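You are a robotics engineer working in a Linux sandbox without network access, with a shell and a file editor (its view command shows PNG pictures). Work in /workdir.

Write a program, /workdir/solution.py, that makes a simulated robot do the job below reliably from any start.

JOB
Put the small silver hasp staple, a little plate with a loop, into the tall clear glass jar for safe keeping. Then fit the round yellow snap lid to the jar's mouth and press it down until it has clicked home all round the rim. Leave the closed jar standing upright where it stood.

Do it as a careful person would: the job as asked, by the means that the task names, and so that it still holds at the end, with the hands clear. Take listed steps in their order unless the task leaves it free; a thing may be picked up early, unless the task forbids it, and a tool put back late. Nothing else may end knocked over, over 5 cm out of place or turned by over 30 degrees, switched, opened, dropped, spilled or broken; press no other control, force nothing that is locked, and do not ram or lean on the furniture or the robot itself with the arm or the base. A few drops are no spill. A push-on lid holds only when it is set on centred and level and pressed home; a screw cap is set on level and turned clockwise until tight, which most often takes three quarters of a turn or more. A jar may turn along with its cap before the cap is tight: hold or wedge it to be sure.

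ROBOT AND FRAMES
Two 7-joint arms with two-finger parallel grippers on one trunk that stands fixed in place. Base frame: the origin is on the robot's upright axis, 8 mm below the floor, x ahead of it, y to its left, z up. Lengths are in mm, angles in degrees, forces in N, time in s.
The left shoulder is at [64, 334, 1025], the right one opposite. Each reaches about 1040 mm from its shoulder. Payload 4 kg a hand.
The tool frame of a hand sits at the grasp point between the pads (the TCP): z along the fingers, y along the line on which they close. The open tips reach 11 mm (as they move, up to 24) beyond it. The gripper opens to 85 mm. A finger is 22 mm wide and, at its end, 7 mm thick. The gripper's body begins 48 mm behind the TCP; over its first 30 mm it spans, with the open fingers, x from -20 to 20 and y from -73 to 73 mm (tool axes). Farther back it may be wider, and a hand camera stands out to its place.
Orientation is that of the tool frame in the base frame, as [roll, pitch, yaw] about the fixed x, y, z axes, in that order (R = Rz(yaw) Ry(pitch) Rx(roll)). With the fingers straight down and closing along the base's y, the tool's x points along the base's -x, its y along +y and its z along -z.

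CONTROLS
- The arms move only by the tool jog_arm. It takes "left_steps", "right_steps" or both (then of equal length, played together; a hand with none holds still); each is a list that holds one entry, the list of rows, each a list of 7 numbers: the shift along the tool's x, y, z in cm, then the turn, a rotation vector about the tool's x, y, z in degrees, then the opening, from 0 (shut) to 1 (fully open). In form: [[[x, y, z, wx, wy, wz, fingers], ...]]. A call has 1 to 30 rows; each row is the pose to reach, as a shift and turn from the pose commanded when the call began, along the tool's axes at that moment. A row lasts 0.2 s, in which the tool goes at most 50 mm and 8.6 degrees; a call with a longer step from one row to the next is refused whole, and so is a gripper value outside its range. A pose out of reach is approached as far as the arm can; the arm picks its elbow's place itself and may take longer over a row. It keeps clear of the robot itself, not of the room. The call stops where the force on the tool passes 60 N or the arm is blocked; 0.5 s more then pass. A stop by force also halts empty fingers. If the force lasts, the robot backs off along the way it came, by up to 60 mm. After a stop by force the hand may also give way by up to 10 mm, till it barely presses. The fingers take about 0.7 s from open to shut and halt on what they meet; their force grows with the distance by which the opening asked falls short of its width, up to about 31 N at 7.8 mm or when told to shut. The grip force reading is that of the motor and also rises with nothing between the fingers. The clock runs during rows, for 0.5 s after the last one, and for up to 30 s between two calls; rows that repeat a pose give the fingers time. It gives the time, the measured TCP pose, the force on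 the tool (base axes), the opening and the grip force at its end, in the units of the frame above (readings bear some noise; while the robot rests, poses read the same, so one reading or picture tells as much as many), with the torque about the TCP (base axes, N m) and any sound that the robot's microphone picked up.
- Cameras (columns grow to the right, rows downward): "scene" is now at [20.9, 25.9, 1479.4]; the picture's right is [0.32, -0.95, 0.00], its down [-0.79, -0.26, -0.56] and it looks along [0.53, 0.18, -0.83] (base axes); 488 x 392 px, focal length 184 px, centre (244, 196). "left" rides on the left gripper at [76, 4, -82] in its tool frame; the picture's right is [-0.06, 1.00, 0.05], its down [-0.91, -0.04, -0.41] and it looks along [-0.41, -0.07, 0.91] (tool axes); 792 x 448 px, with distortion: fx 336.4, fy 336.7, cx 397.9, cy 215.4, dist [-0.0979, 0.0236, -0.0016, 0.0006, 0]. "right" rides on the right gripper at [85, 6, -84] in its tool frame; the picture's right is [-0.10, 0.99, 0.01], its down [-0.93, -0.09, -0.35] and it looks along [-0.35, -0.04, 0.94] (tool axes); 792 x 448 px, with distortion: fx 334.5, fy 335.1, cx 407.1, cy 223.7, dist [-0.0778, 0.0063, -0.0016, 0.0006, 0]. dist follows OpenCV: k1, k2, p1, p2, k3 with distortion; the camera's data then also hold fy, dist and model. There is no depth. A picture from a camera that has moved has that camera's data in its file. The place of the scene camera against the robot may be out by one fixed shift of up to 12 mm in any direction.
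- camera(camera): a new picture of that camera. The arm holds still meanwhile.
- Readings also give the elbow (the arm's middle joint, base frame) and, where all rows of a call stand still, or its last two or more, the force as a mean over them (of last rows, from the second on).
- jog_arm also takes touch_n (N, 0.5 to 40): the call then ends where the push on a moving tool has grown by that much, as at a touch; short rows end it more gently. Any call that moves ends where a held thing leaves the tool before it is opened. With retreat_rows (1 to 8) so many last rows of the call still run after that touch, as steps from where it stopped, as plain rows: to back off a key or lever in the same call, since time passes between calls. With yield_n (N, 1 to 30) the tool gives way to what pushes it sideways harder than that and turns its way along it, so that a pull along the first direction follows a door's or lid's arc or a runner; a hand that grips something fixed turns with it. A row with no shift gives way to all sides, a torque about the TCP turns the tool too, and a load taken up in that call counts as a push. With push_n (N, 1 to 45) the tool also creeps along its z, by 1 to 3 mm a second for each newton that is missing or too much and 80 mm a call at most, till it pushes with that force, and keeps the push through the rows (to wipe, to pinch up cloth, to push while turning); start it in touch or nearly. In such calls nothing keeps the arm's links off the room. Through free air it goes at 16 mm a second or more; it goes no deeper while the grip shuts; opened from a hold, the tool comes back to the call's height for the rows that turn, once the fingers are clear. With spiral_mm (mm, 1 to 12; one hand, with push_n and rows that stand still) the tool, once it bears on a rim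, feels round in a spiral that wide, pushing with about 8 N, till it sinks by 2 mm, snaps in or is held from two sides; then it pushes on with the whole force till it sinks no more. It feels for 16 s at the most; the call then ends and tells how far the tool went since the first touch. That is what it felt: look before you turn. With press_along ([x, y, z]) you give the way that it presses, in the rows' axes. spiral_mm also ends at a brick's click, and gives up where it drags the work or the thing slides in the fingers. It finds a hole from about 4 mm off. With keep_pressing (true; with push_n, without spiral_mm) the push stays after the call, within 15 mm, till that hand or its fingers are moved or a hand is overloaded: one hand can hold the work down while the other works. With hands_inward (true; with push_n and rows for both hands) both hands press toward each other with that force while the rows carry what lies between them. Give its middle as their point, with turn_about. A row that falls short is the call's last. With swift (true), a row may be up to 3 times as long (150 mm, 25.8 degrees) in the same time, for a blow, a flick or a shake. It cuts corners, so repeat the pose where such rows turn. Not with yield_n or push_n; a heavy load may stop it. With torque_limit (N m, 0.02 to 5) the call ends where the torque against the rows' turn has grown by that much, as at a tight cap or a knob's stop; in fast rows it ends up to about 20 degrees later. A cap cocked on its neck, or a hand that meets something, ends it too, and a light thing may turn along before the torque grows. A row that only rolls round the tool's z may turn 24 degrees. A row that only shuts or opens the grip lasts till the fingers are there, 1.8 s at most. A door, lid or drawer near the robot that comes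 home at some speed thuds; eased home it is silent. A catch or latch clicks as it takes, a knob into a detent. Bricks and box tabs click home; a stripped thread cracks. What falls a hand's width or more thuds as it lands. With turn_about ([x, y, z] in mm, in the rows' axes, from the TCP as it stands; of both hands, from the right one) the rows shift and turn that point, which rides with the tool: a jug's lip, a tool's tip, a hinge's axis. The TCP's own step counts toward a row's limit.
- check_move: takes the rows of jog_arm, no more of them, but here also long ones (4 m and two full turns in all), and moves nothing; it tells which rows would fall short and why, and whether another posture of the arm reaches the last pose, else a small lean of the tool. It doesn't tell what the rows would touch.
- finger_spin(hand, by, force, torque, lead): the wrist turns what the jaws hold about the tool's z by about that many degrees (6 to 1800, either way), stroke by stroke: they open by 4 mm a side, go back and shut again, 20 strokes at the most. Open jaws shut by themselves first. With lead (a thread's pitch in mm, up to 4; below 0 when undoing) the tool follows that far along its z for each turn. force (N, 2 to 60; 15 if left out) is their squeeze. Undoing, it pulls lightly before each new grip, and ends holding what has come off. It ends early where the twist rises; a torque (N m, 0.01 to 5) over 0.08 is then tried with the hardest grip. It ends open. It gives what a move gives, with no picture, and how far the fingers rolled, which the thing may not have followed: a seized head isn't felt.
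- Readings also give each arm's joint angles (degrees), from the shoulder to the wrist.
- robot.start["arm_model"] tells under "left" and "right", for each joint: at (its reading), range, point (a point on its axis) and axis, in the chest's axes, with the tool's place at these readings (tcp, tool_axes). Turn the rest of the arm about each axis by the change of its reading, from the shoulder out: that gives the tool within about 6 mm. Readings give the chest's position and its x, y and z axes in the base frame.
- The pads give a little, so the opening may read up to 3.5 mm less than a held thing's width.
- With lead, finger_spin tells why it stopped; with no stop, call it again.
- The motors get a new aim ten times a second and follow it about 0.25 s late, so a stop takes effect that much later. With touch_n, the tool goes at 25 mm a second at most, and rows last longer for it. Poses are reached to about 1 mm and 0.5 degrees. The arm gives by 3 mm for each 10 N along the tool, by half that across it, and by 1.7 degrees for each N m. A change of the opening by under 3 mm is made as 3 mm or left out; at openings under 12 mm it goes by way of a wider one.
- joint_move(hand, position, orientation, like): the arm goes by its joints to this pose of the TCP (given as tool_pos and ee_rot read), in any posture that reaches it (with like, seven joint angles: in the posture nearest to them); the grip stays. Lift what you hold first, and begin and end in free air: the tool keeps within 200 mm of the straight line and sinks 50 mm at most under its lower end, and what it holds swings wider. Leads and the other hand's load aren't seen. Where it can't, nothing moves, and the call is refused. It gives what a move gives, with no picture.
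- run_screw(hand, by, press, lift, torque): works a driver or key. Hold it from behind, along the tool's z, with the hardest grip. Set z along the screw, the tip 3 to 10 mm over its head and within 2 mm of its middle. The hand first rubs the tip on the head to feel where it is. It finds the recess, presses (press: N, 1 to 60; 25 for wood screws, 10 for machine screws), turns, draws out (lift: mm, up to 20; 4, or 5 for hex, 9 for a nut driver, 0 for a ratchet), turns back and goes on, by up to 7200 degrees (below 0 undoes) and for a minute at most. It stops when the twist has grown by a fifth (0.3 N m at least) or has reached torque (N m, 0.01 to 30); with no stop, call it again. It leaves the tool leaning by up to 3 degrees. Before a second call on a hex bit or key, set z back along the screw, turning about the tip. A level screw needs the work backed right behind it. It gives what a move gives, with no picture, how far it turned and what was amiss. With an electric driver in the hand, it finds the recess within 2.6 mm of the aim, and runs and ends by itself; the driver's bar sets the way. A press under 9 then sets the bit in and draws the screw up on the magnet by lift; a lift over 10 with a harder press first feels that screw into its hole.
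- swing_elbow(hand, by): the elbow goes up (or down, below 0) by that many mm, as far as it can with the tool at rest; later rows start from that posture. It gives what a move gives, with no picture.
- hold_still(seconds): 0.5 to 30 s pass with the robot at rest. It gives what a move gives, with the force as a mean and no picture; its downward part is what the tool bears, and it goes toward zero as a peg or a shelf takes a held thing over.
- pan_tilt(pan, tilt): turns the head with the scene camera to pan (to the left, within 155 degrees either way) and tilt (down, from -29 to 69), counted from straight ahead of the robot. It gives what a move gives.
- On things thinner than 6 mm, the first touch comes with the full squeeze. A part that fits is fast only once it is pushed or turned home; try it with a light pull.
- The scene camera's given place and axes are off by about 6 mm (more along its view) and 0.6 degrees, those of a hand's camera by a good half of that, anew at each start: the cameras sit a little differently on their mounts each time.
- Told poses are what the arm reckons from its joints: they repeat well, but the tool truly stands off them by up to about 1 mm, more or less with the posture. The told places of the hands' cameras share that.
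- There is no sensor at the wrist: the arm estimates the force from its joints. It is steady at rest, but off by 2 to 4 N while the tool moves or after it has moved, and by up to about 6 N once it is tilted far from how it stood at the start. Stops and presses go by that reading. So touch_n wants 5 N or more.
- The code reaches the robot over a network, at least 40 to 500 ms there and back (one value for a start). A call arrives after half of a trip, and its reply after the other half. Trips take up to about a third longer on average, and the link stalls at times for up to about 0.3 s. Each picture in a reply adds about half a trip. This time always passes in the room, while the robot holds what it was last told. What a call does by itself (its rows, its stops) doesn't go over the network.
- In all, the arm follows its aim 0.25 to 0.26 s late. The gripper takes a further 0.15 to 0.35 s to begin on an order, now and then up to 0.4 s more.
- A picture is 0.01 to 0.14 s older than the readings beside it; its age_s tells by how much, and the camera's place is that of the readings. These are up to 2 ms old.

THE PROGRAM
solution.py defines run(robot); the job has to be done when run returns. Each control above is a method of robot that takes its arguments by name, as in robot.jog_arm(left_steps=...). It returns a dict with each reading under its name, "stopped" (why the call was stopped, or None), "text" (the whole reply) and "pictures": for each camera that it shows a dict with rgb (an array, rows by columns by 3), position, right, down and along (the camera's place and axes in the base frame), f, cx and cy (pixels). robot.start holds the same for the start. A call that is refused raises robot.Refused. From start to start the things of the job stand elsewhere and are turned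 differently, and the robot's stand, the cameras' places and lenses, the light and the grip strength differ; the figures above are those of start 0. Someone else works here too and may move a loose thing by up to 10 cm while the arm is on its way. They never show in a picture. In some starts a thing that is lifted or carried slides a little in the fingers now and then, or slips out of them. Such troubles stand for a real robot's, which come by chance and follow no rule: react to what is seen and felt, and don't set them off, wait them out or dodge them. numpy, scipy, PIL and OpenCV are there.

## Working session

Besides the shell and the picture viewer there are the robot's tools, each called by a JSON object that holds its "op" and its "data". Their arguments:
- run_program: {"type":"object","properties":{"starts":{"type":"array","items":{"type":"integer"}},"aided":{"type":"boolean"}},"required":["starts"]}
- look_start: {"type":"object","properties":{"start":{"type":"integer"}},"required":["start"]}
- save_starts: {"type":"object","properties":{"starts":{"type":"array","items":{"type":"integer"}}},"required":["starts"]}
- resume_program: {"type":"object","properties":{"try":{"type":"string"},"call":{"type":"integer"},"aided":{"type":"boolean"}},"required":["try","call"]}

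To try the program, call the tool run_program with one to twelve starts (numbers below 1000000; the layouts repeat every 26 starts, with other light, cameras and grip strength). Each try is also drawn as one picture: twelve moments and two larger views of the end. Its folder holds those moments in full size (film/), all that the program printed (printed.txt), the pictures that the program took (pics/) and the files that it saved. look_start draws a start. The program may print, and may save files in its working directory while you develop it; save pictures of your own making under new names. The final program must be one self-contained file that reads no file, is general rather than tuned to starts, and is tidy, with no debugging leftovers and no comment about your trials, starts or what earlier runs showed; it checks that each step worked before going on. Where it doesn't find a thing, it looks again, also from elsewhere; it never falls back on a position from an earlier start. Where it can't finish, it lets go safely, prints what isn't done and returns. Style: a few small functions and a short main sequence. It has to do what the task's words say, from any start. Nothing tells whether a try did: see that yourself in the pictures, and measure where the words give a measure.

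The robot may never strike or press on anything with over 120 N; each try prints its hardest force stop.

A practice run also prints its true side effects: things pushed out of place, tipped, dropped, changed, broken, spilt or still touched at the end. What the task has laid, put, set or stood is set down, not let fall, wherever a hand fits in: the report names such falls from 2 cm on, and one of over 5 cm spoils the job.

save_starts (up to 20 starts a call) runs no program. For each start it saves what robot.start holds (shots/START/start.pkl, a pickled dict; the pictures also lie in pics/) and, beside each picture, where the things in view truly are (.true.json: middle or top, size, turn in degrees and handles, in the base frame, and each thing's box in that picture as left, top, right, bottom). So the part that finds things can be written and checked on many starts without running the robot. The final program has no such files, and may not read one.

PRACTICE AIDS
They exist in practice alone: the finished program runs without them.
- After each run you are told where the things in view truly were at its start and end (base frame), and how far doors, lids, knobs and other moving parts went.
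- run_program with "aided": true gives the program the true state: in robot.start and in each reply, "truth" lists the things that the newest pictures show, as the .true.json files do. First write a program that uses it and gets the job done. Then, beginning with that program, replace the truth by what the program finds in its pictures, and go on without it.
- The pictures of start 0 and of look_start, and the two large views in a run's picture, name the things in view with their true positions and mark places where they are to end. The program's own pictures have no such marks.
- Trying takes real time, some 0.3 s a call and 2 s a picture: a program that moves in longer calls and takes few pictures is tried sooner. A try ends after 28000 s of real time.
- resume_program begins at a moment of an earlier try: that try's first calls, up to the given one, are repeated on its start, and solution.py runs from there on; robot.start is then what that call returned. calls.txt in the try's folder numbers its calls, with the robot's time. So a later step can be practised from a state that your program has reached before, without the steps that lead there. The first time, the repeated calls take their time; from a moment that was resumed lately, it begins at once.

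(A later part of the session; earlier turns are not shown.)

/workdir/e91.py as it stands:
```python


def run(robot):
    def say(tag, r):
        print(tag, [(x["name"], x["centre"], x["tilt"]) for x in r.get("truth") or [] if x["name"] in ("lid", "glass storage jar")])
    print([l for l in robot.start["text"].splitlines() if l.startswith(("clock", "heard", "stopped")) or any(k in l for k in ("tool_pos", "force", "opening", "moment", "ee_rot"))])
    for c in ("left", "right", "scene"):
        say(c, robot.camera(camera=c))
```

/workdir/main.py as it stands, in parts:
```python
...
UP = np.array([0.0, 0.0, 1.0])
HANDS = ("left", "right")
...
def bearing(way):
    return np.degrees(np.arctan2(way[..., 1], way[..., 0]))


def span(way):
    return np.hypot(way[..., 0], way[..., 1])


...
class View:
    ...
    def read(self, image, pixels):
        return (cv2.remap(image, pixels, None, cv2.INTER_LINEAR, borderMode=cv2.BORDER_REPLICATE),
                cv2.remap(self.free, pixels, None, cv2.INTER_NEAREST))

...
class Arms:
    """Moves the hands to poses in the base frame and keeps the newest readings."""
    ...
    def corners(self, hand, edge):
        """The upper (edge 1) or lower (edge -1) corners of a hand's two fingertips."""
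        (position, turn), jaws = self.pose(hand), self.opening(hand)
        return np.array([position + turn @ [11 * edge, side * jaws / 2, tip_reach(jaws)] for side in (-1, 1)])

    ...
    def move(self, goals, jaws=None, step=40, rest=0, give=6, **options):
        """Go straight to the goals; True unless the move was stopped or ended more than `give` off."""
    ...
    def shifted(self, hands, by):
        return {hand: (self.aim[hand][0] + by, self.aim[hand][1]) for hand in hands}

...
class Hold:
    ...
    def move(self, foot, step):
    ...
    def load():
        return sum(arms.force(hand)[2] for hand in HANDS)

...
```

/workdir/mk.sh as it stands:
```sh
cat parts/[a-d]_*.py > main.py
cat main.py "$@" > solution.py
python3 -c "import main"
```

View /workdir/tmp/a.png

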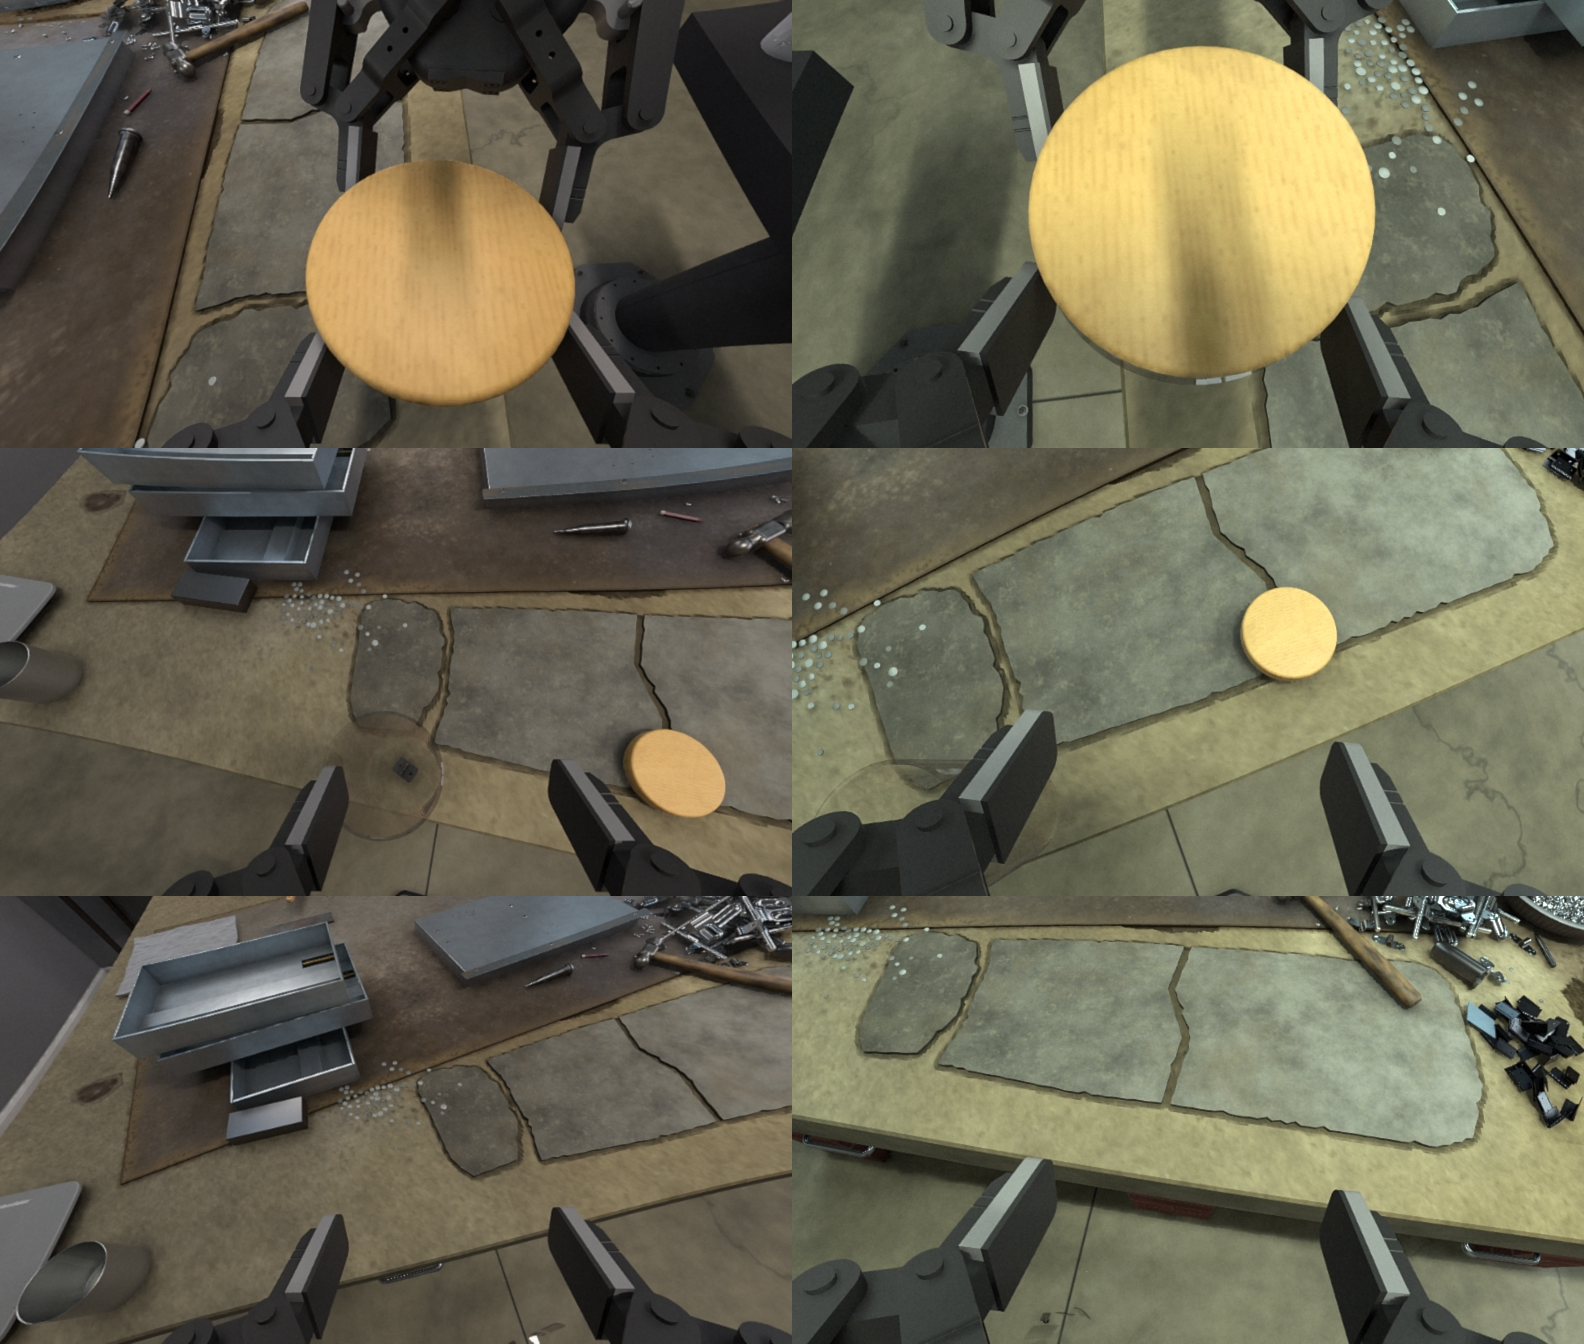

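{"op": "resume_program", "data": {"try": "075_start52052", "call": 68, "aided": true}}

```text
start 52052: the program ran to its end; ended at 193 s after 3 calls; force stops 0; side effects: jar is still touched; jar/cap is still touched; picture: runs/076_start52052/film.png
truly, at the start (base frame, mm): hasp staple middle [734.0, 145.0, 798.0], turned 78.0 degrees; glass storage jar middle [607.0, 160.0, 870.0], turned 164.0 degrees
truly, at the end (base frame, mm): glass storage jar middle [607.0, 160.0, 870.0], turned 163.0 degrees; lid middle [609.0, 163.0, 961.0], turned -84.0 degrees; punched disc middle [779.0, 269.0, 788.0], turned -68.0 degrees; old punched disc middle [756.0, 334.0, 788.0], turned -88.0 degrees; punched disc middle [791.0, 286.0, 788.0], turned -15.0 degrees; old punched disc middle [807.0, 272.0, 788.0], turned -12.0 degrees; punched disc middle [823.0, 232.0, 788.0], turned -46.0 degrees; old punched disc middle [799.0, 302.0, 788.0], turned -63.0 degrees; punched disc middle [764.0, 363.0, 788.0], turned -51.0 degrees; old punched disc middle [780.0, 368.0, 788.0], turned -46.0 degrees; punched disc middle [796.0, 362.0, 788.0], turned -73.0 degrees; punched disc middle [781.0, 382.0, 788.0], turned 139.0 degrees; punched disc middle [790.0, 373.0, 788.0], turned -67.0 degrees; old punched disc middle [808.0, 353.0, 788.0], turned -19.0 degrees; punched disc middle [839.0, 304.0, 788.0], turned -90.0 degrees; old punched disc middle [818.0, 343.0, 788.0], turned -67.0 degrees
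truly, parts that move: hinge leaf turns from 0 (shut) to -180 (open) degrees: 0 at the start, 0 to 0 on the way, 0 at the end; hinge leaf turns from 0 (shut) to -180 (open) degrees: 0 at the start, 0 to 0 on the way, 0 at the end; hinge leaf turns from 0 (shut) to -180 (open) degrees: -86.8 at the start, -86.8 to -86.8 on the way, -86.8 at the end; hinge leaf turns from 0 (shut) to -180 (open) degrees: -58.8 at the start, -58.8 to -58.8 on the way, -58.8 at the end; hinge leaf turns from 0 (shut) to -180 (open) degrees: 0 at the start, 0 to 0 on the way, 0 at the end; left drawer slides from 0 (shut) to 330 (open) mm: 0 at the start, 0 to 0 on the way, 0 at the end; hinge leaf turns from 0 (shut) to -180 (open) degrees: -19.9 at the start, -19.9 to -19.9 on the way, -19.9 at the end; hinge leaf turns from 0 (shut) to -180 (open) degrees: 0 at the start, 0 to 0 on the way, 0 at the end
['clock: 192.8', 'left_tool_pos: [603.4, 195.5, 953.4]', 'left_ee_rot: [-179.2, -50.0, -83.9]', 'left_wrist_force: [-1.3, 12.4, 3.7]', 'left_mean force: [-1.4, 12.73, 4.04]', 'left_moment: [-0.08, -0.47, 0.43]', 'left_opening: 86.0', 'left_grasp_force: 0.2', 'right_tool_pos: [604.4, 126.6, 958.1]', 'right_ee_rot: [179.6, -50.1, 83.9]', 'right_wrist_force: [-1.6, -13.0, 3.8]', 'right_mean force: [-1.57, -13.6, 4.24]', 'right_moment: [0.18, 0.11, -0.06]', 'right_opening: 86.4', 'right_grasp_force: 0.3']
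left [('glass storage jar', [607.0, 160.0, 870.0], 0), ('lid', [609.0, 163.0, 961.0], 7)]
right [('glass storage jar', [607.0, 160.0, 870.0], 0), ('lid', [609.0, 163.0, 961.0], 7)]
scene [('glass storage jar', [607.0, 160.0, 870.0], 0), ('lid', [609.0, 163.0, 961.0], 7)]
```

{"op": "resume_program", "data": {"try": "075_start52052", "call": 73, "aided": true}}

```text
start 52052: the program ran to its end; ended at 197 s after 3 calls; force stops 0; side effects: jar is still touched; jar/cap is still touched; picture: runs/077_start52052/film.png
truly, at the start (base frame, mm): hasp staple middle [734.0, 145.0, 798.0], turned 78.0 degrees; glass storage jar middle [607.0, 160.0, 870.0], turned 164.0 degrees
truly, at the end (base frame, mm): 
['clock: 197.1', 'left_tool_pos: [607.2, 195.4, 966.1]', 'left_ee_rot: [-179.7, -49.6, -83.4]', 'left_wrist_force: [-1.5, 15.2, -4.5]', 'left_mean force: [-1.54, 14.87, -4.46]', 'left_moment: [-0.05, -0.41, 0.36]', 'left_opening: 86.0', 'left_grasp_force: 0.1', 'right_tool_pos: [608.3, 127.1, 965.9]', 'right_ee_rot: [-179.4, -49.8, 83.1]', 'right_wrist_force: [-1.7, -15.8, -0.5]', 'right_mean force: [-1.87, -15.65, -0.54]', 'right_moment: [0.26, 0.36, -0.09]', 'right_opening: 86.4', 'right_grasp_force: 0.3']
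left [('glass storage jar', [612.0, 174.0, 878.0], 9), ('lid', [613.0, 163.0, 971.0], 11)]
right []
scene []
```

{"op": "resume_program", "data": {"try": "075_start52052", "call": 74, "aided": true}}

```text
start 52052: the program ran to its end; ended at 201 s after 3 calls; force stops 0; side effects: jar is still touched; jar/cap is still touched; picture: runs/078_start52052/film.png
truly, at the start (base frame, mm): hasp staple middle [734.0, 145.0, 798.0], turned 78.0 degrees; glass storage jar middle [607.0, 160.0, 870.0], turned 164.0 degrees
truly, at the end (base frame, mm): 
['clock: 200.5', 'left_tool_pos: [607.4, 195.4, 962.6]', 'left_ee_rot: [-178.5, -50.8, -84.3]', 'left_wrist_force: [-1.6, 14.9, 22.7]', 'left_mean force: [-1.56, 14.99, 22.64]', 'left_moment: [-0.28, -0.35, 0.41]', 'left_opening: 86.0', 'left_grasp_force: 0.1', 'right_tool_pos: [606.7, 132.4, 958.0]', 'right_ee_rot: [179.6, -50.6, 84.2]', 'right_wrist_force: [-3.4, -10.2, 15.3]', 'right_mean force: [-3.41, -10.26, 15.25]', 'right_moment: [0.1, 0.19, 0.02]', 'right_opening: 86.0', 'right_grasp_force: 0.4']
left []
right []
scene []
```

{"op": "resume_program", "data": {"try": "075_start52052", "call": 67, "aided": true}}

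```text
start 52052: the program ran to its end; ended at 190 s after 3 calls; force stops 0; side effects: jar/cap is still touched; picture: runs/079_start52052/film.png
truly, at the start (base frame, mm): hasp staple middle [734.0, 145.0, 798.0], turned 78.0 degrees; glass storage jar middle [607.0, 160.0, 870.0], turned 164.0 degrees
truly, at the end (base frame, mm): glass storage jar middle [607.0, 160.0, 870.0], turned 164.0 degrees; lid middle [608.0, 161.0, 971.0], turned -83.0 degrees; old punched disc middle [766.0, 273.0, 788.0], turned -66.0 degrees; punched disc middle [779.0, 269.0, 788.0], turned -68.0 degrees; punched disc middle [752.0, 317.0, 788.0], turned -53.0 degrees; old punched disc middle [756.0, 334.0, 788.0], turned -88.0 degrees; punched disc middle [791.0, 286.0, 788.0], turned -15.0 degrees; old punched disc middle [807.0, 272.0, 788.0], turned -12.0 degrees; old punched disc middle [799.0, 302.0, 788.0], turned -63.0 degrees; punched disc middle [823.0, 232.0, 788.0], turned -46.0 degrees; old punched disc middle [780.0, 368.0, 788.0], turned -46.0 degrees; punched disc middle [796.0, 362.0, 788.0], turned -73.0 degrees; punched disc middle [781.0, 382.0, 788.0], turned 139.0 degrees; punched disc middle [790.0, 373.0, 788.0], turned -67.0 degrees; old punched disc middle [808.0, 353.0, 788.0], turned -19.0 degrees; punched disc middle [839.0, 304.0, 788.0], turned -90.0 degrees
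truly, parts that move: hinge leaf turns from 0 (shut) to -180 (open) degrees: 0 at the start, 0 to 0 on the way, 0 at the end; hinge leaf turns from 0 (shut) to -180 (open) degrees: 0 at the start, 0 to 0 on the way, 0 at the end; hinge leaf turns from 0 (shut) to -180 (open) degrees: -86.8 at the start, -86.8 to -86.8 on the way, -86.8 at the end; hinge leaf turns from 0 (shut) to -180 (open) degrees: -58.8 at the start, -58.8 to -58.8 on the way, -58.8 at the end; hinge leaf turns from 0 (shut) to -180 (open) degrees: 0 at the start, 0 to 0 on the way, 0 at the end; left drawer slides from 0 (shut) to 330 (open) mm: 0 at the start, 0 to 0 on the way, 0 at the end; hinge leaf turns from 0 (shut) to -180 (open) degrees: -19.9 at the start, -19.9 to -19.9 on the way, -19.9 at the end; hinge leaf turns from 0 (shut) to -180 (open) degrees: 0 at the start, 0 to 0 on the way, 0 at the end
['clock: 189.4', 'left_tool_pos: [603.7, 197.8, 974.4]', 'left_ee_rot: [179.7, -49.9, -82.8]', 'left_wrist_force: [0.6, 13.6, 0.8]', 'left_mean force: [0.55, 13.63, 0.9]', 'left_moment: [0.01, -0.17, 0.44]', 'left_opening: 86.4', 'left_grasp_force: 0.0', 'right_tool_pos: [603.6, 124.6, 974.4]', 'right_ee_rot: [179.8, -49.6, 83.8]', 'right_wrist_force: [-2.8, -14.7, -1.3]', 'right_mean force: [-2.75, -14.79, -1.23]', 'right_moment: [-0.05, 0.05, -0.08]', 'right_opening: 86.8', 'right_grasp_force: 0.3']
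left [('glass storage jar', [607.0, 160.0, 870.0], 0), ('lid', [608.0, 161.0, 971.0], 0)]
right [('glass storage jar', [607.0, 160.0, 870.0], 0), ('lid', [608.0, 161.0, 971.0], 0)]
scene [('glass storage jar', [607.0, 160.0, 870.0], 0), ('lid', [608.0, 161.0, 971.0], 0)]
```

{"op": "resume_program", "data": {"try": "075_start52052", "call": 60, "aided": true}}

```text
start 52052: the program ran to its end; ended at 175 s after 3 calls; force stops 0; side effects: jar/cap is still touched; picture: runs/080_start52052/film.png
truly, at the start (base frame, mm): hasp staple middle [734.0, 145.0, 798.0], turned 78.0 degrees; glass storage jar middle [607.0, 160.0, 870.0], turned 164.0 degrees
truly, at the end (base frame, mm): glass storage jar middle [607.0, 160.0, 870.0], turned 164.0 degrees; lid middle [717.0, -158.0, 820.0], turned -84.0 degrees; rivet middle [1052.0, -300.0, 790.0], turned -77.0 degrees; hole punch middle [1089.0, -21.0, 797.0], turned 5.0 degrees; ball-pein hammer middle [1028.0, -353.0, 800.0], turned 46.0 degrees; spare bolt guide middle [1071.0, -369.0, 793.0], turned 12.0 degrees; spare bolt guide middle [1053.0, -417.0, 793.0], turned -8.0 degrees; rivet middle [1115.0, -365.0, 790.0], turned 4.0 degrees
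truly, parts that move: hinge leaf turns from 0 (shut) to -180 (open) degrees: 0 at the start, 0 to 0 on the way, 0 at the end; hinge leaf turns from 0 (shut) to -180 (open) degrees: 0 at the start, 0 to 0 on the way, 0 at the end; hinge leaf turns from 0 (shut) to -180 (open) degrees: -86.8 at the start, -86.8 to -86.8 on the way, -86.8 at the end; hinge leaf turns from 0 (shut) to -180 (open) degrees: -58.8 at the start, -58.8 to -58.8 on the way, -58.8 at the end; hinge leaf turns from 0 (shut) to -180 (open) degrees: 0 at the start, 0 to 0 on the way, 0 at the end; left drawer slides from 0 (shut) to 330 (open) mm: 0 at the start, 0 to 0 on the way, 0 at the end; hinge leaf turns from 0 (shut) to -180 (open) degrees: -19.9 at the start, -19.9 to -19.9 on the way, -19.9 at the end; hinge leaf turns from 0 (shut) to -180 (open) degrees: 0 at the start, 0 to 0 on the way, 0 at the end
['clock: 174.7', 'left_tool_pos: [713.0, -121.4, 823.8]', 'left_ee_rot: [180.0, -49.7, -83.7]', 'left_wrist_force: [-3.4, 12.9, -0.2]', 'left_mean force: [-3.39, 13.05, -0.25]', 'left_moment: [0.06, -0.32, 0.25]', 'left_opening: 86.4', 'left_grasp_force: 0.1', 'right_tool_pos: [712.8, -194.9, 823.3]', 'right_ee_rot: [179.8, -49.6, 83.3]', 'right_wrist_force: [1.4, -13.6, -1.3]', 'right_mean force: [1.49, -13.64, -1.4]', 'right_moment: [0.11, 0.26, -0.03]', 'right_opening: 86.4', 'right_grasp_force: 0.2']
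left [('glass storage jar', [607.0, 160.0, 870.0], 0), ('lid', [717.0, -158.0, 820.0], 1)]
right [('glass storage jar', [607.0, 160.0, 870.0], 0), ('lid', [717.0, -158.0, 820.0], 1)]
scene [('glass storage jar', [607.0, 160.0, 870.0], 0), ('lid', [717.0, -158.0, 820.0], 1)]
```

```bash
cd /workdir && cat > e92.py <<'E'


def run(robot):
    arms = Arms(robot)
    for k in range(12):
        arms.move(arms.shifted(HANDS, -1.99 * UP), step=2, rest=2, give=40)
        r = arms.reading
        t = robot.camera(camera="right").get("truth") or []
        print(2 * k + 2, r["left_tool_pos"], r["left_wrist_force"], r["left_opening"], "|", r["right_tool_pos"], r["right_wrist_force"], r["right_opening"], r["stopped"], arms.heard,
              [(x["centre"], x["tilt"], x["foot_top_z"]) for x in t if x["name"] in ("lid", "glass storage jar")])
E
sh mk.sh e92.py
```

```text
(no output)
```

{"op": "resume_program", "data": {"try": "075_start52052", "call": 67, "aided": true}}

```text
start 52052: the program ran to its end; ended at 205 s after 24 calls; force stops 0; side effects: jar is still touched; jar/cap is still touched; picture: runs/081_start52052/film.png
truly, at the start (base frame, mm): hasp staple middle [734.0, 145.0, 798.0], turned 78.0 degrees; glass storage jar middle [607.0, 160.0, 870.0], turned 164.0 degrees
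truly, at the end (base frame, mm): glass storage jar middle [607.0, 161.0, 870.0], turned 163.0 degrees; lid middle [609.0, 163.0, 960.0], turned -84.0 degrees; old punched disc middle [766.0, 273.0, 788.0], turned -66.0 degrees; punched disc middle [779.0, 269.0, 788.0], turned -68.0 degrees; old punched disc middle [756.0, 334.0, 788.0], turned -88.0 degrees; punched disc middle [791.0, 286.0, 788.0], turned -15.0 degrees; old punched disc middle [807.0, 272.0, 788.0], turned -12.0 degrees; punched disc middle [823.0, 232.0, 788.0], turned -46.0 degrees; old punched disc middle [799.0, 302.0, 788.0], turned -63.0 degrees; punched disc middle [764.0, 363.0, 788.0], turned -51.0 degrees; old punched disc middle [780.0, 368.0, 788.0], turned -46.0 degrees; punched disc middle [796.0, 362.0, 788.0], turned -73.0 degrees; punched disc middle [781.0, 382.0, 788.0], turned 139.0 degrees; punched disc middle [790.0, 373.0, 788.0], turned -67.0 degrees; old punched disc middle [808.0, 353.0, 788.0], turned -19.0 degrees; punched disc middle [839.0, 304.0, 788.0], turned -90.0 degrees
2 [604.2, 197.6, 972.3] [0.3, 14.9, 0.3] 86.4 | [603.9, 124.6, 972.6] [-2.9, -16.4, -1.3] 86.8 None  [([607.0, 160.0, 870.0], 0, [788.0, 952.0]), ([608.0, 161.0, 969.0], 0, [956.0, 982.0])]
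4 [604.2, 198.2, 970.5] [0.1, 14.6, 0.5] 86.4 | [604.2, 125.3, 970.6] [-3.0, -14.8, -1.8] 86.8 None  [([607.0, 160.0, 870.0], 0, [788.0, 952.0]), ([609.0, 162.0, 967.0], 0, [954.0, 980.0])]
6 [604.4, 197.7, 968.5] [-0.9, 15.2, 0.6] 86.4 | [604.2, 124.6, 968.7] [-2.6, -14.5, -1.8] 86.8 None  [([607.0, 160.0, 870.0], 0, [788.0, 952.0]), ([609.0, 161.0, 965.0], 0, [952.0, 978.0])]
8 [604.3, 197.9, 967.7] [-0.4, 14.5, 2.2] 86.4 | [603.8, 125.0, 968.0] [-3.1, -14.2, -0.5] 86.8 None  [([607.0, 160.0, 870.0], 0, [788.0, 952.0]), ([609.0, 161.0, 964.0], 0, [952.0, 977.0])]
10 [604.4, 197.8, 967.6] [-0.4, 15.5, 4.3] 86.4 | [604.4, 124.6, 967.2] [-3.2, -16.2, 1.1] 86.8 None  [([607.0, 160.0, 870.0], 0, [788.0, 952.0]), ([609.0, 161.0, 964.0], 1, [950.0, 978.0])]
12 [604.5, 197.7, 967.2] [-0.2, 14.5, 6.4] 86.4 | [604.2, 124.8, 965.7] [-2.8, -16.4, 1.5] 86.8 None  [([607.0, 160.0, 870.0], 0, [788.0, 952.0]), ([609.0, 161.0, 963.0], 3, [947.0, 979.0])]
14 [604.2, 197.3, 965.6] [0.9, 14.5, 7.7] 86.4 | [604.3, 124.5, 962.4] [-3.2, -16.0, -0.3] 86.8 None  [([607.0, 160.0, 870.0], 0, [788.0, 952.0]), ([609.0, 161.0, 962.0], 6, [942.0, 981.0])]
16 [604.3, 197.2, 964.8] [0.4, 14.4, 9.3] 86.4 | [604.3, 124.3, 961.7] [-3.6, -16.8, 0.2] 86.8 None  [([607.0, 160.0, 870.0], 0, [787.0, 953.0]), ([609.0, 161.0, 961.0], 7, [941.0, 981.0])]
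18 [603.9, 197.5, 962.2] [-0.2, 14.7, 9.2] 86.4 | [604.1, 124.8, 960.9] [-4.4, -17.0, 1.8] 86.8 None  [([607.0, 160.0, 870.0], 0, [787.0, 952.0]), ([609.0, 161.0, 960.0], 6, [941.0, 980.0])]
20 [604.4, 197.7, 961.1] [-0.7, 15.7, 10.3] 86.8 | [604.5, 124.8, 960.9] [-4.8, -18.3, 3.4] 86.8 None  [([608.0, 160.0, 870.0], 1, [787.0, 953.0]), ([609.0, 161.0, 960.0], 6, [941.0, 980.0])]
22 [604.1, 197.7, 959.2] [-0.8, 15.9, 9.8] 86.8 | [604.0, 124.7, 960.3] [-4.6, -19.9, 5.5] 86.8 None  [([607.0, 160.0, 870.0], 0, [787.0, 952.0]), ([609.0, 161.0, 960.0], 6, [940.0, 980.0])]
24 [603.6, 196.2, 953.4] [0.8, 12.9, 4.2] 86.0 | [604.5, 126.2, 959.0] [-3.2, -16.3, 8.4] 86.8 None  [([607.0, 161.0, 870.0], 1, [787.0, 953.0]), ([609.0, 163.0, 960.0], 6, [941.0, 980.0])]
```

```bash
cd /workdir && cat > e93.py <<'E'


def run(robot):
    import pickle
    arms = Arms(robot)
    base = dict(arms.aim)
    out = []
    def to(off, step):
        arms.move({h: (p + off, t) for h, (p, t) in base.items()}, step=step, rest=2, give=40)
        r = arms.reading
        return dict(corners=np.vstack([arms.corners(h, 1) for h in HANDS]), **{k: r[k] for k in r if k.startswith(("left", "right"))})
    for y in range(-5, 4):
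        for x in range(-5, 4):
            if (x + 1) ** 2 + (y + 1) ** 2 > 17:
                continue
            to(np.array([x, y, -1.0]), 5)
            a = to(np.array([x, y, -4.0]), 2)
            b = to(np.array([x, y, -10.5]), 2)
            to(np.array([x, y, -1.0]), 5)
            out.append((x, y, a, b))
        t = robot.camera(camera="right").get("truth") or []
        print(y, arms.heard, [(x["centre"], x["tilt"]) for x in t if x["name"] in ("lid", "glass storage jar")])
    pickle.dump(out, open("probe.pkl", "wb"))
E
sh mk.sh e93.py
```

```text
(no output)
```

{"op": "resume_program", "data": {"try": "075_start52052", "call": 67, "aided": true}}

```text
start 52052: the program ran to its end; ended at 514 s after 237 calls; force stops 0; side effects: jar/cap is still touched; picture: runs/082_start52052/film.png
truly, at the start (base frame, mm): hasp staple middle [734.0, 145.0, 798.0], turned 78.0 degrees; glass storage jar middle [607.0, 160.0, 870.0], turned 164.0 degrees
truly, at the end (base frame, mm): glass storage jar middle [607.0, 159.0, 870.0], turned 164.0 degrees; lid middle [608.0, 162.0, 974.0], turned -84.0 degrees; old punched disc middle [766.0, 273.0, 788.0], turned -66.0 degrees; punched disc middle [779.0, 269.0, 788.0], turned -68.0 degrees; punched disc middle [752.0, 317.0, 788.0], turned -53.0 degrees; old punched disc middle [756.0, 334.0, 788.0], turned -88.0 degrees; punched disc middle [791.0, 286.0, 788.0], turned -15.0 degrees; old punched disc middle [807.0, 272.0, 788.0], turned -12.0 degrees; old punched disc middle [799.0, 302.0, 788.0], turned -63.0 degrees; punched disc middle [823.0, 232.0, 788.0], turned -46.0 degrees; punched disc middle [764.0, 363.0, 788.0], turned -51.0 degrees; old punched disc middle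 [780.0, 368.0, 788.0], turned -46.0 degrees; punched disc middle [796.0, 362.0, 788.0], turned -73.0 degrees; punched disc middle [781.0, 382.0, 788.0], turned 139.0 degrees; punched disc middle [790.0, 373.0, 788.0], turned -67.0 degrees; old punched disc middle [808.0, 353.0, 788.0], turned -19.0 degrees
-5  [([607.0, 160.0, 870.0], 0), ([608.0, 156.0, 970.0], 5)]
-4  [([607.0, 159.0, 870.0], 0), ([609.0, 156.0, 971.0], 5)]
-3  [([607.0, 159.0, 870.0], 0), ([611.0, 157.0, 972.0], 6)]
-2  [([607.0, 159.0, 870.0], 0), ([611.0, 158.0, 972.0], 3)]
-1  [([607.0, 159.0, 870.0], 0), ([611.0, 159.0, 973.0], 4)]
0  [([607.0, 159.0, 870.0], 0), ([611.0, 160.0, 973.0], 5)]
1  [([607.0, 159.0, 870.0], 0), ([610.0, 160.0, 973.0], 7)]
2  [([607.0, 159.0, 870.0], 0), ([610.0, 161.0, 974.0], 8)]
3  [([607.0, 159.0, 870.0], 0), ([608.0, 162.0, 974.0], 8)]
```

```bash
cd /workdir && cat > pr.py <<'E'
import pickle,sys,glob,numpy as np
from main import *
np.set_printoptions(precision=1,suppress=True,linewidth=200,floatmode='fixed')
out=pickle.load(open(glob.glob(f'runs/{sys.argv[1]}*/probe.pkl')[0],'rb'))
def mid(c):
    m=c.mean(0); flat=(c-m)[:,:2]
    m[:2]+=np.linalg.lstsq(np.c_[2*flat,np.ones(4)],(flat**2).sum(1),rcond=None)[0][:2]; return m
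def wrench(r,m):
    F=sum(np.array(r[h+'_mean force']) for h in HANDS)
    M=sum(1000*np.array(r[h+'_moment'])+np.cross(np.array(r[h+'_tool_pos'])-m,r[h+'_mean force']) for h in HANDS)
    return F,M
rows=[]
for x,y,a,b in out:
    ma,mb=mid(a['corners']),mid(b['corners'])
    lag=(b['corners']-a['corners'])[:,2]+6.5
    (Fa,Ma),(Fb,Mb)=wrench(a,ma),wrench(b,mb)
    F,M=Fb-Fa,Mb-Ma
    slope=np.linalg.lstsq(np.c_[(b['corners']-mb)[:,:2],np.ones(4)],lag,rcond=None)[0]
    rows.append((mb,lag,F,M,slope))
c=np.mean([r[0] for r in rows if r[1].mean()<1],0); print('centre',c)
for mb,lag,F,M,slope in sorted(rows,key=lambda r:span(r[0]-c)):
    e=mb-c
    print('e %.1f dir %4.0f'%(span(e),bearing(e)),'lag',lag,'%.1f'%lag.mean(),'F',F,'Mdir %4.0f |M| %3.0f'%(bearing(np.cross(UP,M)),span(M)),'slopedir %4.0f %.1f'%(bearing(slope),57*span(slope)))
E
python3 pr.py 082
```

```text
centre [606.6 160.3 967.7]
e 0.5 dir  -89 lag [-0.3 -0.3  0.1  0.1] -0.1 F [ 0.6 -0.4  2.2] Mdir  117 |M| 193 slopedir  -90 0.5
e 0.5 dir   71 lag [ 0.2  0.2 -0.3 -0.3] -0.1 F [ 0.3 -0.5  2.1] Mdir  112 |M| 121 slopedir   90 0.6
e 0.6 dir  143 lag [0.2 0.2 0.6 0.6] 0.4 F [ 0.2 -0.4  0.0] Mdir -107 |M|  44 slopedir  -93 0.5
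e 0.6 dir   48 lag [-0.0 -0.0 -0.1 -0.1] -0.1 F [-0.5 -0.4 -0.8] Mdir   74 |M| 228 slopedir   90 0.1
e 0.8 dir -160 lag [-0.6 -0.6 -0.3 -0.3] -0.5 F [ 0.5 -0.1 -0.1] Mdir -135 |M| 233 slopedir  -90 0.4
e 0.9 dir  -22 lag [0.1 0.1 0.1 0.1] 0.1 F [ 1.2 -0.7  0.1] Mdir   83 |M| 287 slopedir  -31 0.0
e 1.1 dir -101 lag [0.2 0.1 0.2 0.2] 0.2 F [-0.6 -0.7  0.7] Mdir   86 |M| 305 slopedir  -58 0.1
e 1.2 dir   -7 lag [0.1 0.1 0.2 0.2] 0.1 F [ 0.8 -0.3  1.1] Mdir  146 |M| 233 slopedir  -90 0.2
e 1.3 dir  131 lag [-0.1 -0.1 -0.1 -0.1] -0.1 F [1.1 0.2 0.4] Mdir  105 |M| 242 slopedir -157 0.0
e 1.5 dir   25 lag [-0.3 -0.3 -0.3 -0.3] -0.3 F [-0.3  1.6  1.0] Mdir  -88 |M| 287 slopedir  -89 0.0
e 1.5 dir  -74 lag [ 0.0 -0.1  0.0  0.0] -0.0 F [-1.0 -0.3 -0.6] Mdir   52 |M| 137 slopedir  -31 0.0
e 1.6 dir   82 lag [0.0 0.0 0.1 0.1] 0.1 F [-0.8  0.1 -0.8] Mdir   54 |M| 416 slopedir  -90 0.1
e 1.7 dir  173 lag [-0.4 -0.4 -0.3 -0.3] -0.3 F [-0.9  0.1  0.8] Mdir   44 |M| 304 slopedir -117 0.1
e 1.7 dir  120 lag [0.1 0.1 0.4 0.4] 0.3 F [0.2 1.1 1.8] Mdir  179 |M| 150 slopedir  -99 0.4
e 1.8 dir  -96 lag [0.3 0.3 0.0 0.0] 0.2 F [ 0.3 -0.2  1.1] Mdir  107 |M| 231 slopedir   95 0.4
e 1.8 dir  160 lag [0.1 0.1 0.1 0.1] 0.1 F [-1.8  0.4  1.1] Mdir  -22 |M| 330 slopedir -124 0.1
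e 1.9 dir  -67 lag [-0.1 -0.1  0.1  0.1] 0.0 F [-1.5  0.4  2.1] Mdir  -69 |M| 213 slopedir  -90 0.3
e 1.9 dir -141 lag [0.4 0.4 0.4 0.4] 0.4 F [-0.4  1.9  1.0] Mdir -100 |M| 134 slopedir -156 0.0
e 2.0 dir  -43 lag [0.4 0.4 0.3 0.3] 0.3 F [-0.7 -1.2 -0.2] Mdir   -7 |M| 173 slopedir   63 0.1
e 2.0 dir    4 lag [0.5 0.3 0.6 0.7] 0.5 F [-0.8 -0.7  1.7] Mdir   90 |M| 174 slopedir  -70 0.3
e 2.1 dir   44 lag [-0.2 -0.2 -0.2 -0.2] -0.2 F [ 1.5 -0.1  1.6] Mdir  176 |M| 227 slopedir  -90 0.1
e 2.1 dir   11 lag [-0.1 -0.1  0.0  0.0] -0.1 F [-0.6 -0.9  0.5] Mdir   53 |M| 145 slopedir  -74 0.1
e 2.2 dir  139 lag [ 0.0  0.1 -0.0 -0.1] -0.0 F [-0.1  1.5  0.1] Mdir  -79 |M| 204 slopedir  109 0.2
e 2.2 dir -171 lag [-0.4 -0.4 -0.1 -0.1] -0.3 F [1.3 0.9 0.8] Mdir -139 |M| 485 slopedir  -90 0.4
e 2.2 dir -125 lag [0.5 0.5 0.4 0.4] 0.5 F [0.2 2.8 2.0] Mdir   85 |M|  68 slopedir  117 0.1
e 2.3 dir  -16 lag [0.8 0.6 0.8 1.1] 0.8 F [ 0.9 -0.1  1.9] Mdir   45 |M|  89 slopedir  -56 0.3
e 2.3 dir   88 lag [-0.2 -0.2  0.1  0.1] -0.1 F [ 0.3  0.1 -0.6] Mdir   77 |M| 132 slopedir  -90 0.4
e 2.3 dir   31 lag [0.2 0.2 0.4 0.4] 0.3 F [ 1.4 -2.8  0.1] Mdir   89 |M| 321 slopedir  -90 0.3
e 2.4 dir  107 lag [ 0.1  0.1  0.0 -0.0] 0.0 F [-0.5 -0.1 -0.2] Mdir  116 |M| 253 slopedir  103 0.1
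e 2.4 dir  -45 lag [1.1 0.9 0.6 0.7] 0.8 F [-0.6 -0.5  2.4] Mdir  108 |M| 171 slopedir   79 0.5
e 2.7 dir   61 lag [-0.3 -0.3 -0.1 -0.1] -0.2 F [-0.1 -1.7  1.1] Mdir   67 |M| 175 slopedir  -90 0.2
e 2.8 dir -172 lag [2.1 2.2 2.1 1.9] 2.0 F [-1.6  0.9  4.5] Mdir  166 |M| 185 slopedir  113 0.3
e 2.8 dir  164 lag [2.5 2.4 1.2 0.7] 1.7 F [-0.4 -0.6  5.9] Mdir -149 |M| 195 slopedir   93 2.0
e 2.8 dir  176 lag [0.5 0.5 0.9 0.8] 0.7 F [ 1.3 -0.7  4.3] Mdir  166 |M| 303 slopedir  -99 0.4
e 2.9 dir  -22 lag [2.3 1.8 2.0 2.6] 2.2 F [-1.4  0.3  6.7] Mdir   47 |M| 448 slopedir  -42 0.5
e 2.9 dir -151 lag [0.4 0.4 0.7 0.7] 0.6 F [ 0.4 -1.1  0.8] Mdir   81 |M| 208 slopedir  -90 0.4
e 2.9 dir  -72 lag [1.1 0.9 1.1 1.5] 1.2 F [0.9 2.2 4.0] Mdir  -32 |M| 145 slopedir  -66 0.5
e 2.9 dir  -98 lag [-0.2 -0.2 -0.1 -0.1] -0.2 F [0.5 0.1 0.6] Mdir   97 |M| 174 slopedir -106 0.1
e 3.1 dir  -31 lag [2.4 2.1 2.1 2.7] 2.3 F [-0.5  0.4  6.6] Mdir  -19 |M| 163 slopedir  -37 0.4
e 3.2 dir -139 lag [0.6 0.6 1.7 1.5] 1.1 F [-0.7  0.6  5.2] Mdir  -59 |M| 360 slopedir  -93 1.2
e 3.2 dir -123 lag [0.6 0.6 2.1 1.9] 1.3 F [ 0.1 -0.4  3.6] Mdir  113 |M| 117 slopedir  -93 1.8
e 3.4 dir   -2 lag [3.2 2.5 1.5 1.8] 2.2 F [-0.2  1.1  7.8] Mdir  -60 |M| 327 slopedir   78 1.6
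e 3.4 dir  -60 lag [1.8 1.6 1.5 1.8] 1.7 F [-1.4 -1.7  4.1] Mdir   -3 |M| 195 slopedir   35 0.2
e 3.5 dir  -99 lag [-0.1  0.1  2.8  3.0] 1.5 F [0.3 2.2 2.3] Mdir  -62 |M| 135 slopedir  -90 3.8
e 3.6 dir   10 lag [2.9 2.3 2.0 2.3] 2.4 F [-1.2 -1.4  4.5] Mdir   25 |M| 246 slopedir   63 0.7
e 3.6 dir  -80 lag [1.5 1.2 1.7 2.2] 1.6 F [1.5 0.7 5.1] Mdir  -62 |M| 143 slopedir  -71 0.8
e 3.6 dir  -65 lag [1.4 1.1 1.5 2.0] 1.5 F [-0.8  0.3  4.6] Mdir  -73 |M| 346 slopedir  -68 0.7
e 3.7 dir  -20 lag [2.2 1.7 2.2 2.7] 2.2 F [-1.0 -1.7  5.8] Mdir   31 |M| 159 slopedir  -61 0.7
e 3.7 dir  179 lag [3.2 2.9 1.2 0.5] 2.0 F [-3.7 -0.0  6.9] Mdir  136 |M|  54 slopedir   93 2.9
e 3.8 dir -168 lag [3.0 2.7 0.6 0.1] 1.6 F [-2.1 -0.3  5.4] Mdir  141 |M| 262 slopedir   91 3.3
e 3.9 dir -163 lag [2.6 2.7 2.6 2.3] 2.5 F [ 0.7 -1.2  6.1] Mdir  131 |M| 447 slopedir  119 0.3
e 4.0 dir  -51 lag [3.1 2.6 2.6 3.1] 2.8 F [-2.1 -2.8  7.8] Mdir  -16 |M| 372 slopedir   -6 0.3
e 4.0 dir  -12 lag [3.2 2.3 1.8 2.1] 2.4 F [-0.2 -1.7  6.1] Mdir   10 |M| 302 slopedir   69 1.2
e 4.1 dir  -32 lag [2.7 2.1 2.3 2.8] 2.5 F [-0.2 -0.1  5.8] Mdir   44 |M| 333 slopedir  -18 0.4
e 4.3 dir   -4 lag [3.1 2.4 1.9 2.2] 2.4 F [0.5 0.1 7.2] Mdir  -11 |M| 244 slopedir   68 1.0
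e 4.5 dir  -11 lag [3.5 2.6 1.1 1.4] 2.2 F [-0.2 -2.0  7.6] Mdir  -29 |M| 302 slopedir   81 2.4
e 4.9 dir  -22 lag [4.5 3.6 0.9 1.4] 2.6 F [ 1.1 -1.8  8.9] Mdir    2 |M| 300 slopedir   83 3.7
```

```bash
cd /workdir && python3 - <<'E'
import pickle,glob,numpy as np
np.set_printoptions(precision=1,suppress=True,linewidth=200,floatmode='fixed')
out=pickle.load(open(glob.glob('runs/082*/probe.pkl')[0],'rb'))
for x,y,a,b in out[:16]:
    print(x,y,a['corners'][:,2]-967,b['corners'][:,2]-967,a['left_wrist_force'][2],a['right_wrist_force'][2],'->',b['left_wrist_force'][2],b['right_wrist_force'][2])
E
echo; echo "lowerings per earlier logged try:"; for f in runs/0{59,60,63,65}_*/log.txt; do echo -n "$(basename $(dirname $f) | sed 's/_start/:/')=$(grep -c "sink_lid {'step': 2" $f) "; done; echo; sed -n 57,125p runs/072_start52029/calls.txt | awk '{printf "%s %s %s| ", $1,$2,substr($4,1,3)} NR%10==0 {print ""}'
```

```text
-2 -5 [4.5 4.9 5.7 6.1] [-2.1 -1.5  2.0  2.6] 0.7 -0.5 -> 0.8 1.6
-1 -5 [3.7 4.2 7.4 7.8] [-1.3 -1.1  2.6  3.5] -0.8 -0.4 -> 0.8 2.9
0 -5 [4.1 4.6 7.9 8.2] [-1.0 -0.8  2.9  3.7] -1.2 0.6 -> 0.3 3.4
-3 -4 [4.0 4.4 7.5 7.9] [-2.0 -1.5  3.1  3.3] -0.1 0.5 -> 1.1 2.9
-2 -4 [3.7 4.0 8.4 8.7] [-3.0 -2.7  1.9  2.1] -2.1 0.2 -> -1.2 0.7
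-1 -4 [3.2 3.5 8.1 8.3] [-2.2 -2.1  2.7  3.3] -1.4 0.7 -> 0.7 2.2
0 -4 [3.0 3.3 8.0 8.3] [-1.7 -1.6  3.0  3.6] -1.4 0.8 -> 0.3 3.4
1 -4 [3.4 3.7 8.2 8.4] [-0.0 -0.2  4.3  5.0] -2.1 0.5 -> 1.4 5.0
-4 -3 [3.3 3.6 8.3 8.5] [-2.6 -2.3  3.5  3.5] -1.1 0.2 -> 0.6 3.4
-3 -3 [3.2 3.3 9.0 9.1] [-2.8 -2.7  2.9  2.9] -3.0 1.2 -> -1.4 2.0
-2 -3 [3.0 3.1 8.8 8.9] [-3.2 -3.1  2.3  2.4] -2.7 1.6 -> -1.2 1.4
-1 -3 [3.4 3.5 9.0 9.1] [-3.2 -3.1  2.6  2.7] -2.0 -0.3 -> -1.5 1.2
0 -3 [3.1 3.2 9.0 9.1] [-2.3 -2.3  3.1  3.3] -2.3 0.5 -> -0.5 1.6
1 -3 [3.3 3.4 9.0 9.0] [-0.7 -1.0  4.7  5.2] -2.5 1.1 -> 1.2 3.8
2 -3 [3.6 3.7 9.3 9.4] [-0.2 -0.6  5.1  5.6] -2.2 1.7 -> 1.5 3.4
-5 -2 [3.5 3.6 9.3 9.4] [-0.4 -0.1  5.3  5.1] -1.7 2.0 -> 2.8 3.3

lowerings per earlier logged try:
059:312=1 059:313=0 059:314=1 059:315=1 059:316=1 059:317=1 059:318=1 059:319=1 059:320=1 059:321=1 059:323=1 059:324=1 = 063:336=1 063:337=1 063:52000=1 063:52001=1 063:52002=1 063:52003=1 063:52004=1 063:52005=1 063:52006=1 063:52007=1 063:52008=1 063:52009=1 = 
57 169.3 jog| 58 170.8 jog| 59 172.0 jog| 60 174.2 jog| 61 177.3 jog| 62 179.7 jog| 63 182.0 jog| 64 183.4 jog| 65 184.5 jog| 66 185.7 jog| 
67 186.8 jog| 68 188.0 jog| 69 191.2 jog| 70 191.2 cam| 71 191.3 cam| 72 193.3 jog| 73 194.5 jog| 74 195.6 jog| 75 199.0 jog| 76 199.1 cam| 
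77 199.2 cam| 78 201.2 jog| 79 202.3 jog| 80 203.5 jog| 81 204.6 jog| 82 208.0 jog| 83 208.1 cam| 84 208.2 cam| 85 210.2 jog| 86 211.3 jog| 
87 212.5 jog| 88 213.7 jog| 89 217.0 jog| 90 217.1 cam| 91 217.2 cam| 92 219.2 jog| 93 220.4 jog| 94 223.7 jog| 95 223.8 cam| 96 223.9 cam| 
97 225.9 jog| 98 227.2 jog| 99 228.4 jog| 100 231.8 jog| 101 231.8 cam| 102 231.9 cam| 103 233.9 jog| 104 235.1 jog| 105 236.2 jog| 106 239.6 jog| 
107 239.7 cam| 108 239.8 cam| 109 241.8 jog| 110 242.9 jog| 111 246.3 jog| 112 246.4 cam| 113 246.5 cam| 114 248.5 jog| 115 250.3 jog| 116 252.2 jog| 
117 253.6 jog| 118 253.6 cam| 119 253.7 cam| 120 255.4 jog| 121 256.7 jog| 122 258.8 jog| 123 260.2 jog| 124 261.5 jog| 125 262.9 jog| basename: extra operand ‘runs/060_start326’
Try 'basename --help' for more information.
grep: runs/060_*/log.txt: No such file or directory
basename: extra operand ‘runs/065_start52012’
Try 'basename --help' for more information.
grep: runs/065_*/log.txt: No such file or directory
```

```bash
cd /workdir && sh mk.sh e91.py; python3 - <<'E'
import glob,re,numpy as np
for f in sorted(glob.glob('runs/0[3-7]*/log.txt')):
    L=open(f).read().splitlines(); jar=None; out=[]
    for i,l in enumerate(L):
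        num=lambda s:[float(x) for x in re.findall(r'-?\d+\.?\d*',s[s.index('['):s.index(']')])]
        if 'search jar_evidence survey' in l: jar=num(l)
        if l.startswith('   felt'): felt=num(l)
        if 'search lid_evidence' in l and 'sink_lid' in l and jar:
            s=num(l); out.append('%.1f/%.1f'%(s[2]-jar[2]-155.5,felt[2]-jar[2]-155.5))
    if out: print(f[5:-8].replace('_start',':'),' '.join(out),end=' | ')
E
```

```text
058:42 -0.8/-0.1 | 059:312 0.8/-0.4 | 059:314 -0.9/-0.9 | 059:315 -0.4/-1.0 | 059:316 -0.6/-1.0 | 059:317 -0.2/0.4 | 059:318 -1.2/-0.3 | 059:319 -0.1/-0.1 | 059:320 -1.4/-1.0 | 059:321 -0.7/-1.0 | 059:323 -0.8/-0.5 | 059:324 0.3/0.3 | 061:325 -0.3/-0.0 | 061:326 -4.1/0.9 | 062:325 -0.8/-0.2 | 062:326 -2.9/0.8 | 063:336 -0.9/-0.2 | 063:337 -0.0/-0.0 | 063:52000 -1.8/-1.1 | 063:52001 -0.2/0.1 | 063:52002 -0.9/-0.6 | 063:52003 0.3/0.3 | 063:52004 -0.4/-0.1 | 063:52005 -0.8/-1.1 | 063:52006 -1.6/-1.0 | 063:52007 -0.8/-1.1 | 063:52008 -1.1/-1.1 | 063:52009 -0.1/0.5 | 071:52019 -0.0/0.6 | 
```

{"op": "resume_program", "data": {"try": "072_start52029", "call": 69, "aided": true}}

```text
start 52029: the program ran to its end; ended at 191 s after 3 calls; force stops 0; side effects: jar/cap is still touched; picture: runs/083_start52029/film.png
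truly, at the start (base frame, mm): hasp staple middle [848.0, 78.0, 798.0], turned -124.0 degrees; glass storage jar middle [704.0, -85.0, 869.0], turned 176.0 degrees
truly, at the end (base frame, mm): glass storage jar middle [704.0, -85.0, 870.0], turned 176.0 degrees; lid middle [705.0, -84.0, 960.0], turned -95.0 degrees; punched disc middle [825.0, 137.0, 788.0], turned -68.0 degrees; old punched disc middle [843.0, 130.0, 788.0], turned -85.0 degrees; old punched disc middle [823.0, 167.0, 788.0], turned -47.0 degrees; old punched disc middle [889.0, 124.0, 788.0], turned -10.0 degrees; punched disc middle [808.0, 188.0, 788.0], turned 3.0 degrees; punched disc middle [898.0, 143.0, 788.0], turned -103.0 degrees; old punched disc middle [832.0, 197.0, 788.0], turned -80.0 degrees; punched disc middle [875.0, 175.0, 788.0], turned -123.0 degrees; punched disc middle [962.0, 63.0, 788.0], turned -52.0 degrees; old punched disc middle [883.0, 185.0, 788.0], turned -59.0 degrees; old punched disc middle [935.0, 131.0, 788.0], turned -36.0 degrees; old punched disc middle [903.0, 172.0, 788.0], turned -81.0 degrees; old punched disc middle [895.0, 183.0, 788.0], turned -33.0 degrees; punched disc middle [974.0, 78.0, 788.0], turned -86.0 degrees
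truly, parts that move: kitchen scale tare button slides from 0 (shut) to 2 (open) mm: -0 at the start, -0 to -0 on the way, -0 at the end; hinge leaf turns from 0 (shut) to -180 (open) degrees: 0 at the start, 0 to 0 on the way, 0 at the end; hinge leaf turns from 0 (shut) to -180 (open) degrees: -87.1 at the start, -87.1 to -87.1 on the way, -87.1 at the end; hinge leaf turns from 0 (shut) to -180 (open) degrees: 0 at the start, 0 to 0 on the way, 0 at the end; hinge leaf turns from 0 (shut) to -180 (open) degrees: -19.1 at the start, -19.1 to -19.1 on the way, -19.1 at the end; hinge leaf turns from 0 (shut) to -180 (open) degrees: 0 at the start, 0 to 0 on the way, 0 at the end; left drawer slides from 0 (shut) to 330 (open) mm: 0 at the start, 0 to 0 on the way, 0 at the end; hinge leaf turns from 0 (shut) to -180 (open) degrees: 0 at the start, 0 to 0 on the way, 0 at the end
['clock: 191.2', 'left_tool_pos: [688.1, -51.7, 966.4]', 'left_ee_rot: [-177.7, -50.6, -64.7]', 'left_wrist_force: [-6.7, 12.9, 11.7]', 'left_mean force: [-6.66, 12.95, 11.73]', 'left_moment: [0.3, -0.6, -0.2]', 'left_opening: 86.4', 'left_grasp_force: 4.9', 'right_tool_pos: [708.6, -121.4, 962.0]', 'right_ee_rot: [179.2, -50.1, 95.5]', 'right_wrist_force: [3.4, -13.5, 8.3]', 'right_mean force: [3.38, -13.58, 8.21]', 'right_moment: [0.36, 0.34, -0.07]', 'right_opening: 86.4', 'right_grasp_force: 2.5']
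left [('glass storage jar', [704.0, -85.0, 870.0], 0), ('lid', [705.0, -84.0, 960.0], 6)]
right [('glass storage jar', [704.0, -85.0, 870.0], 0), ('lid', [705.0, -84.0, 960.0], 6)]
scene [('glass storage jar', [704.0, -85.0, 870.0], 0), ('lid', [705.0, -84.0, 960.0], 6)]
```

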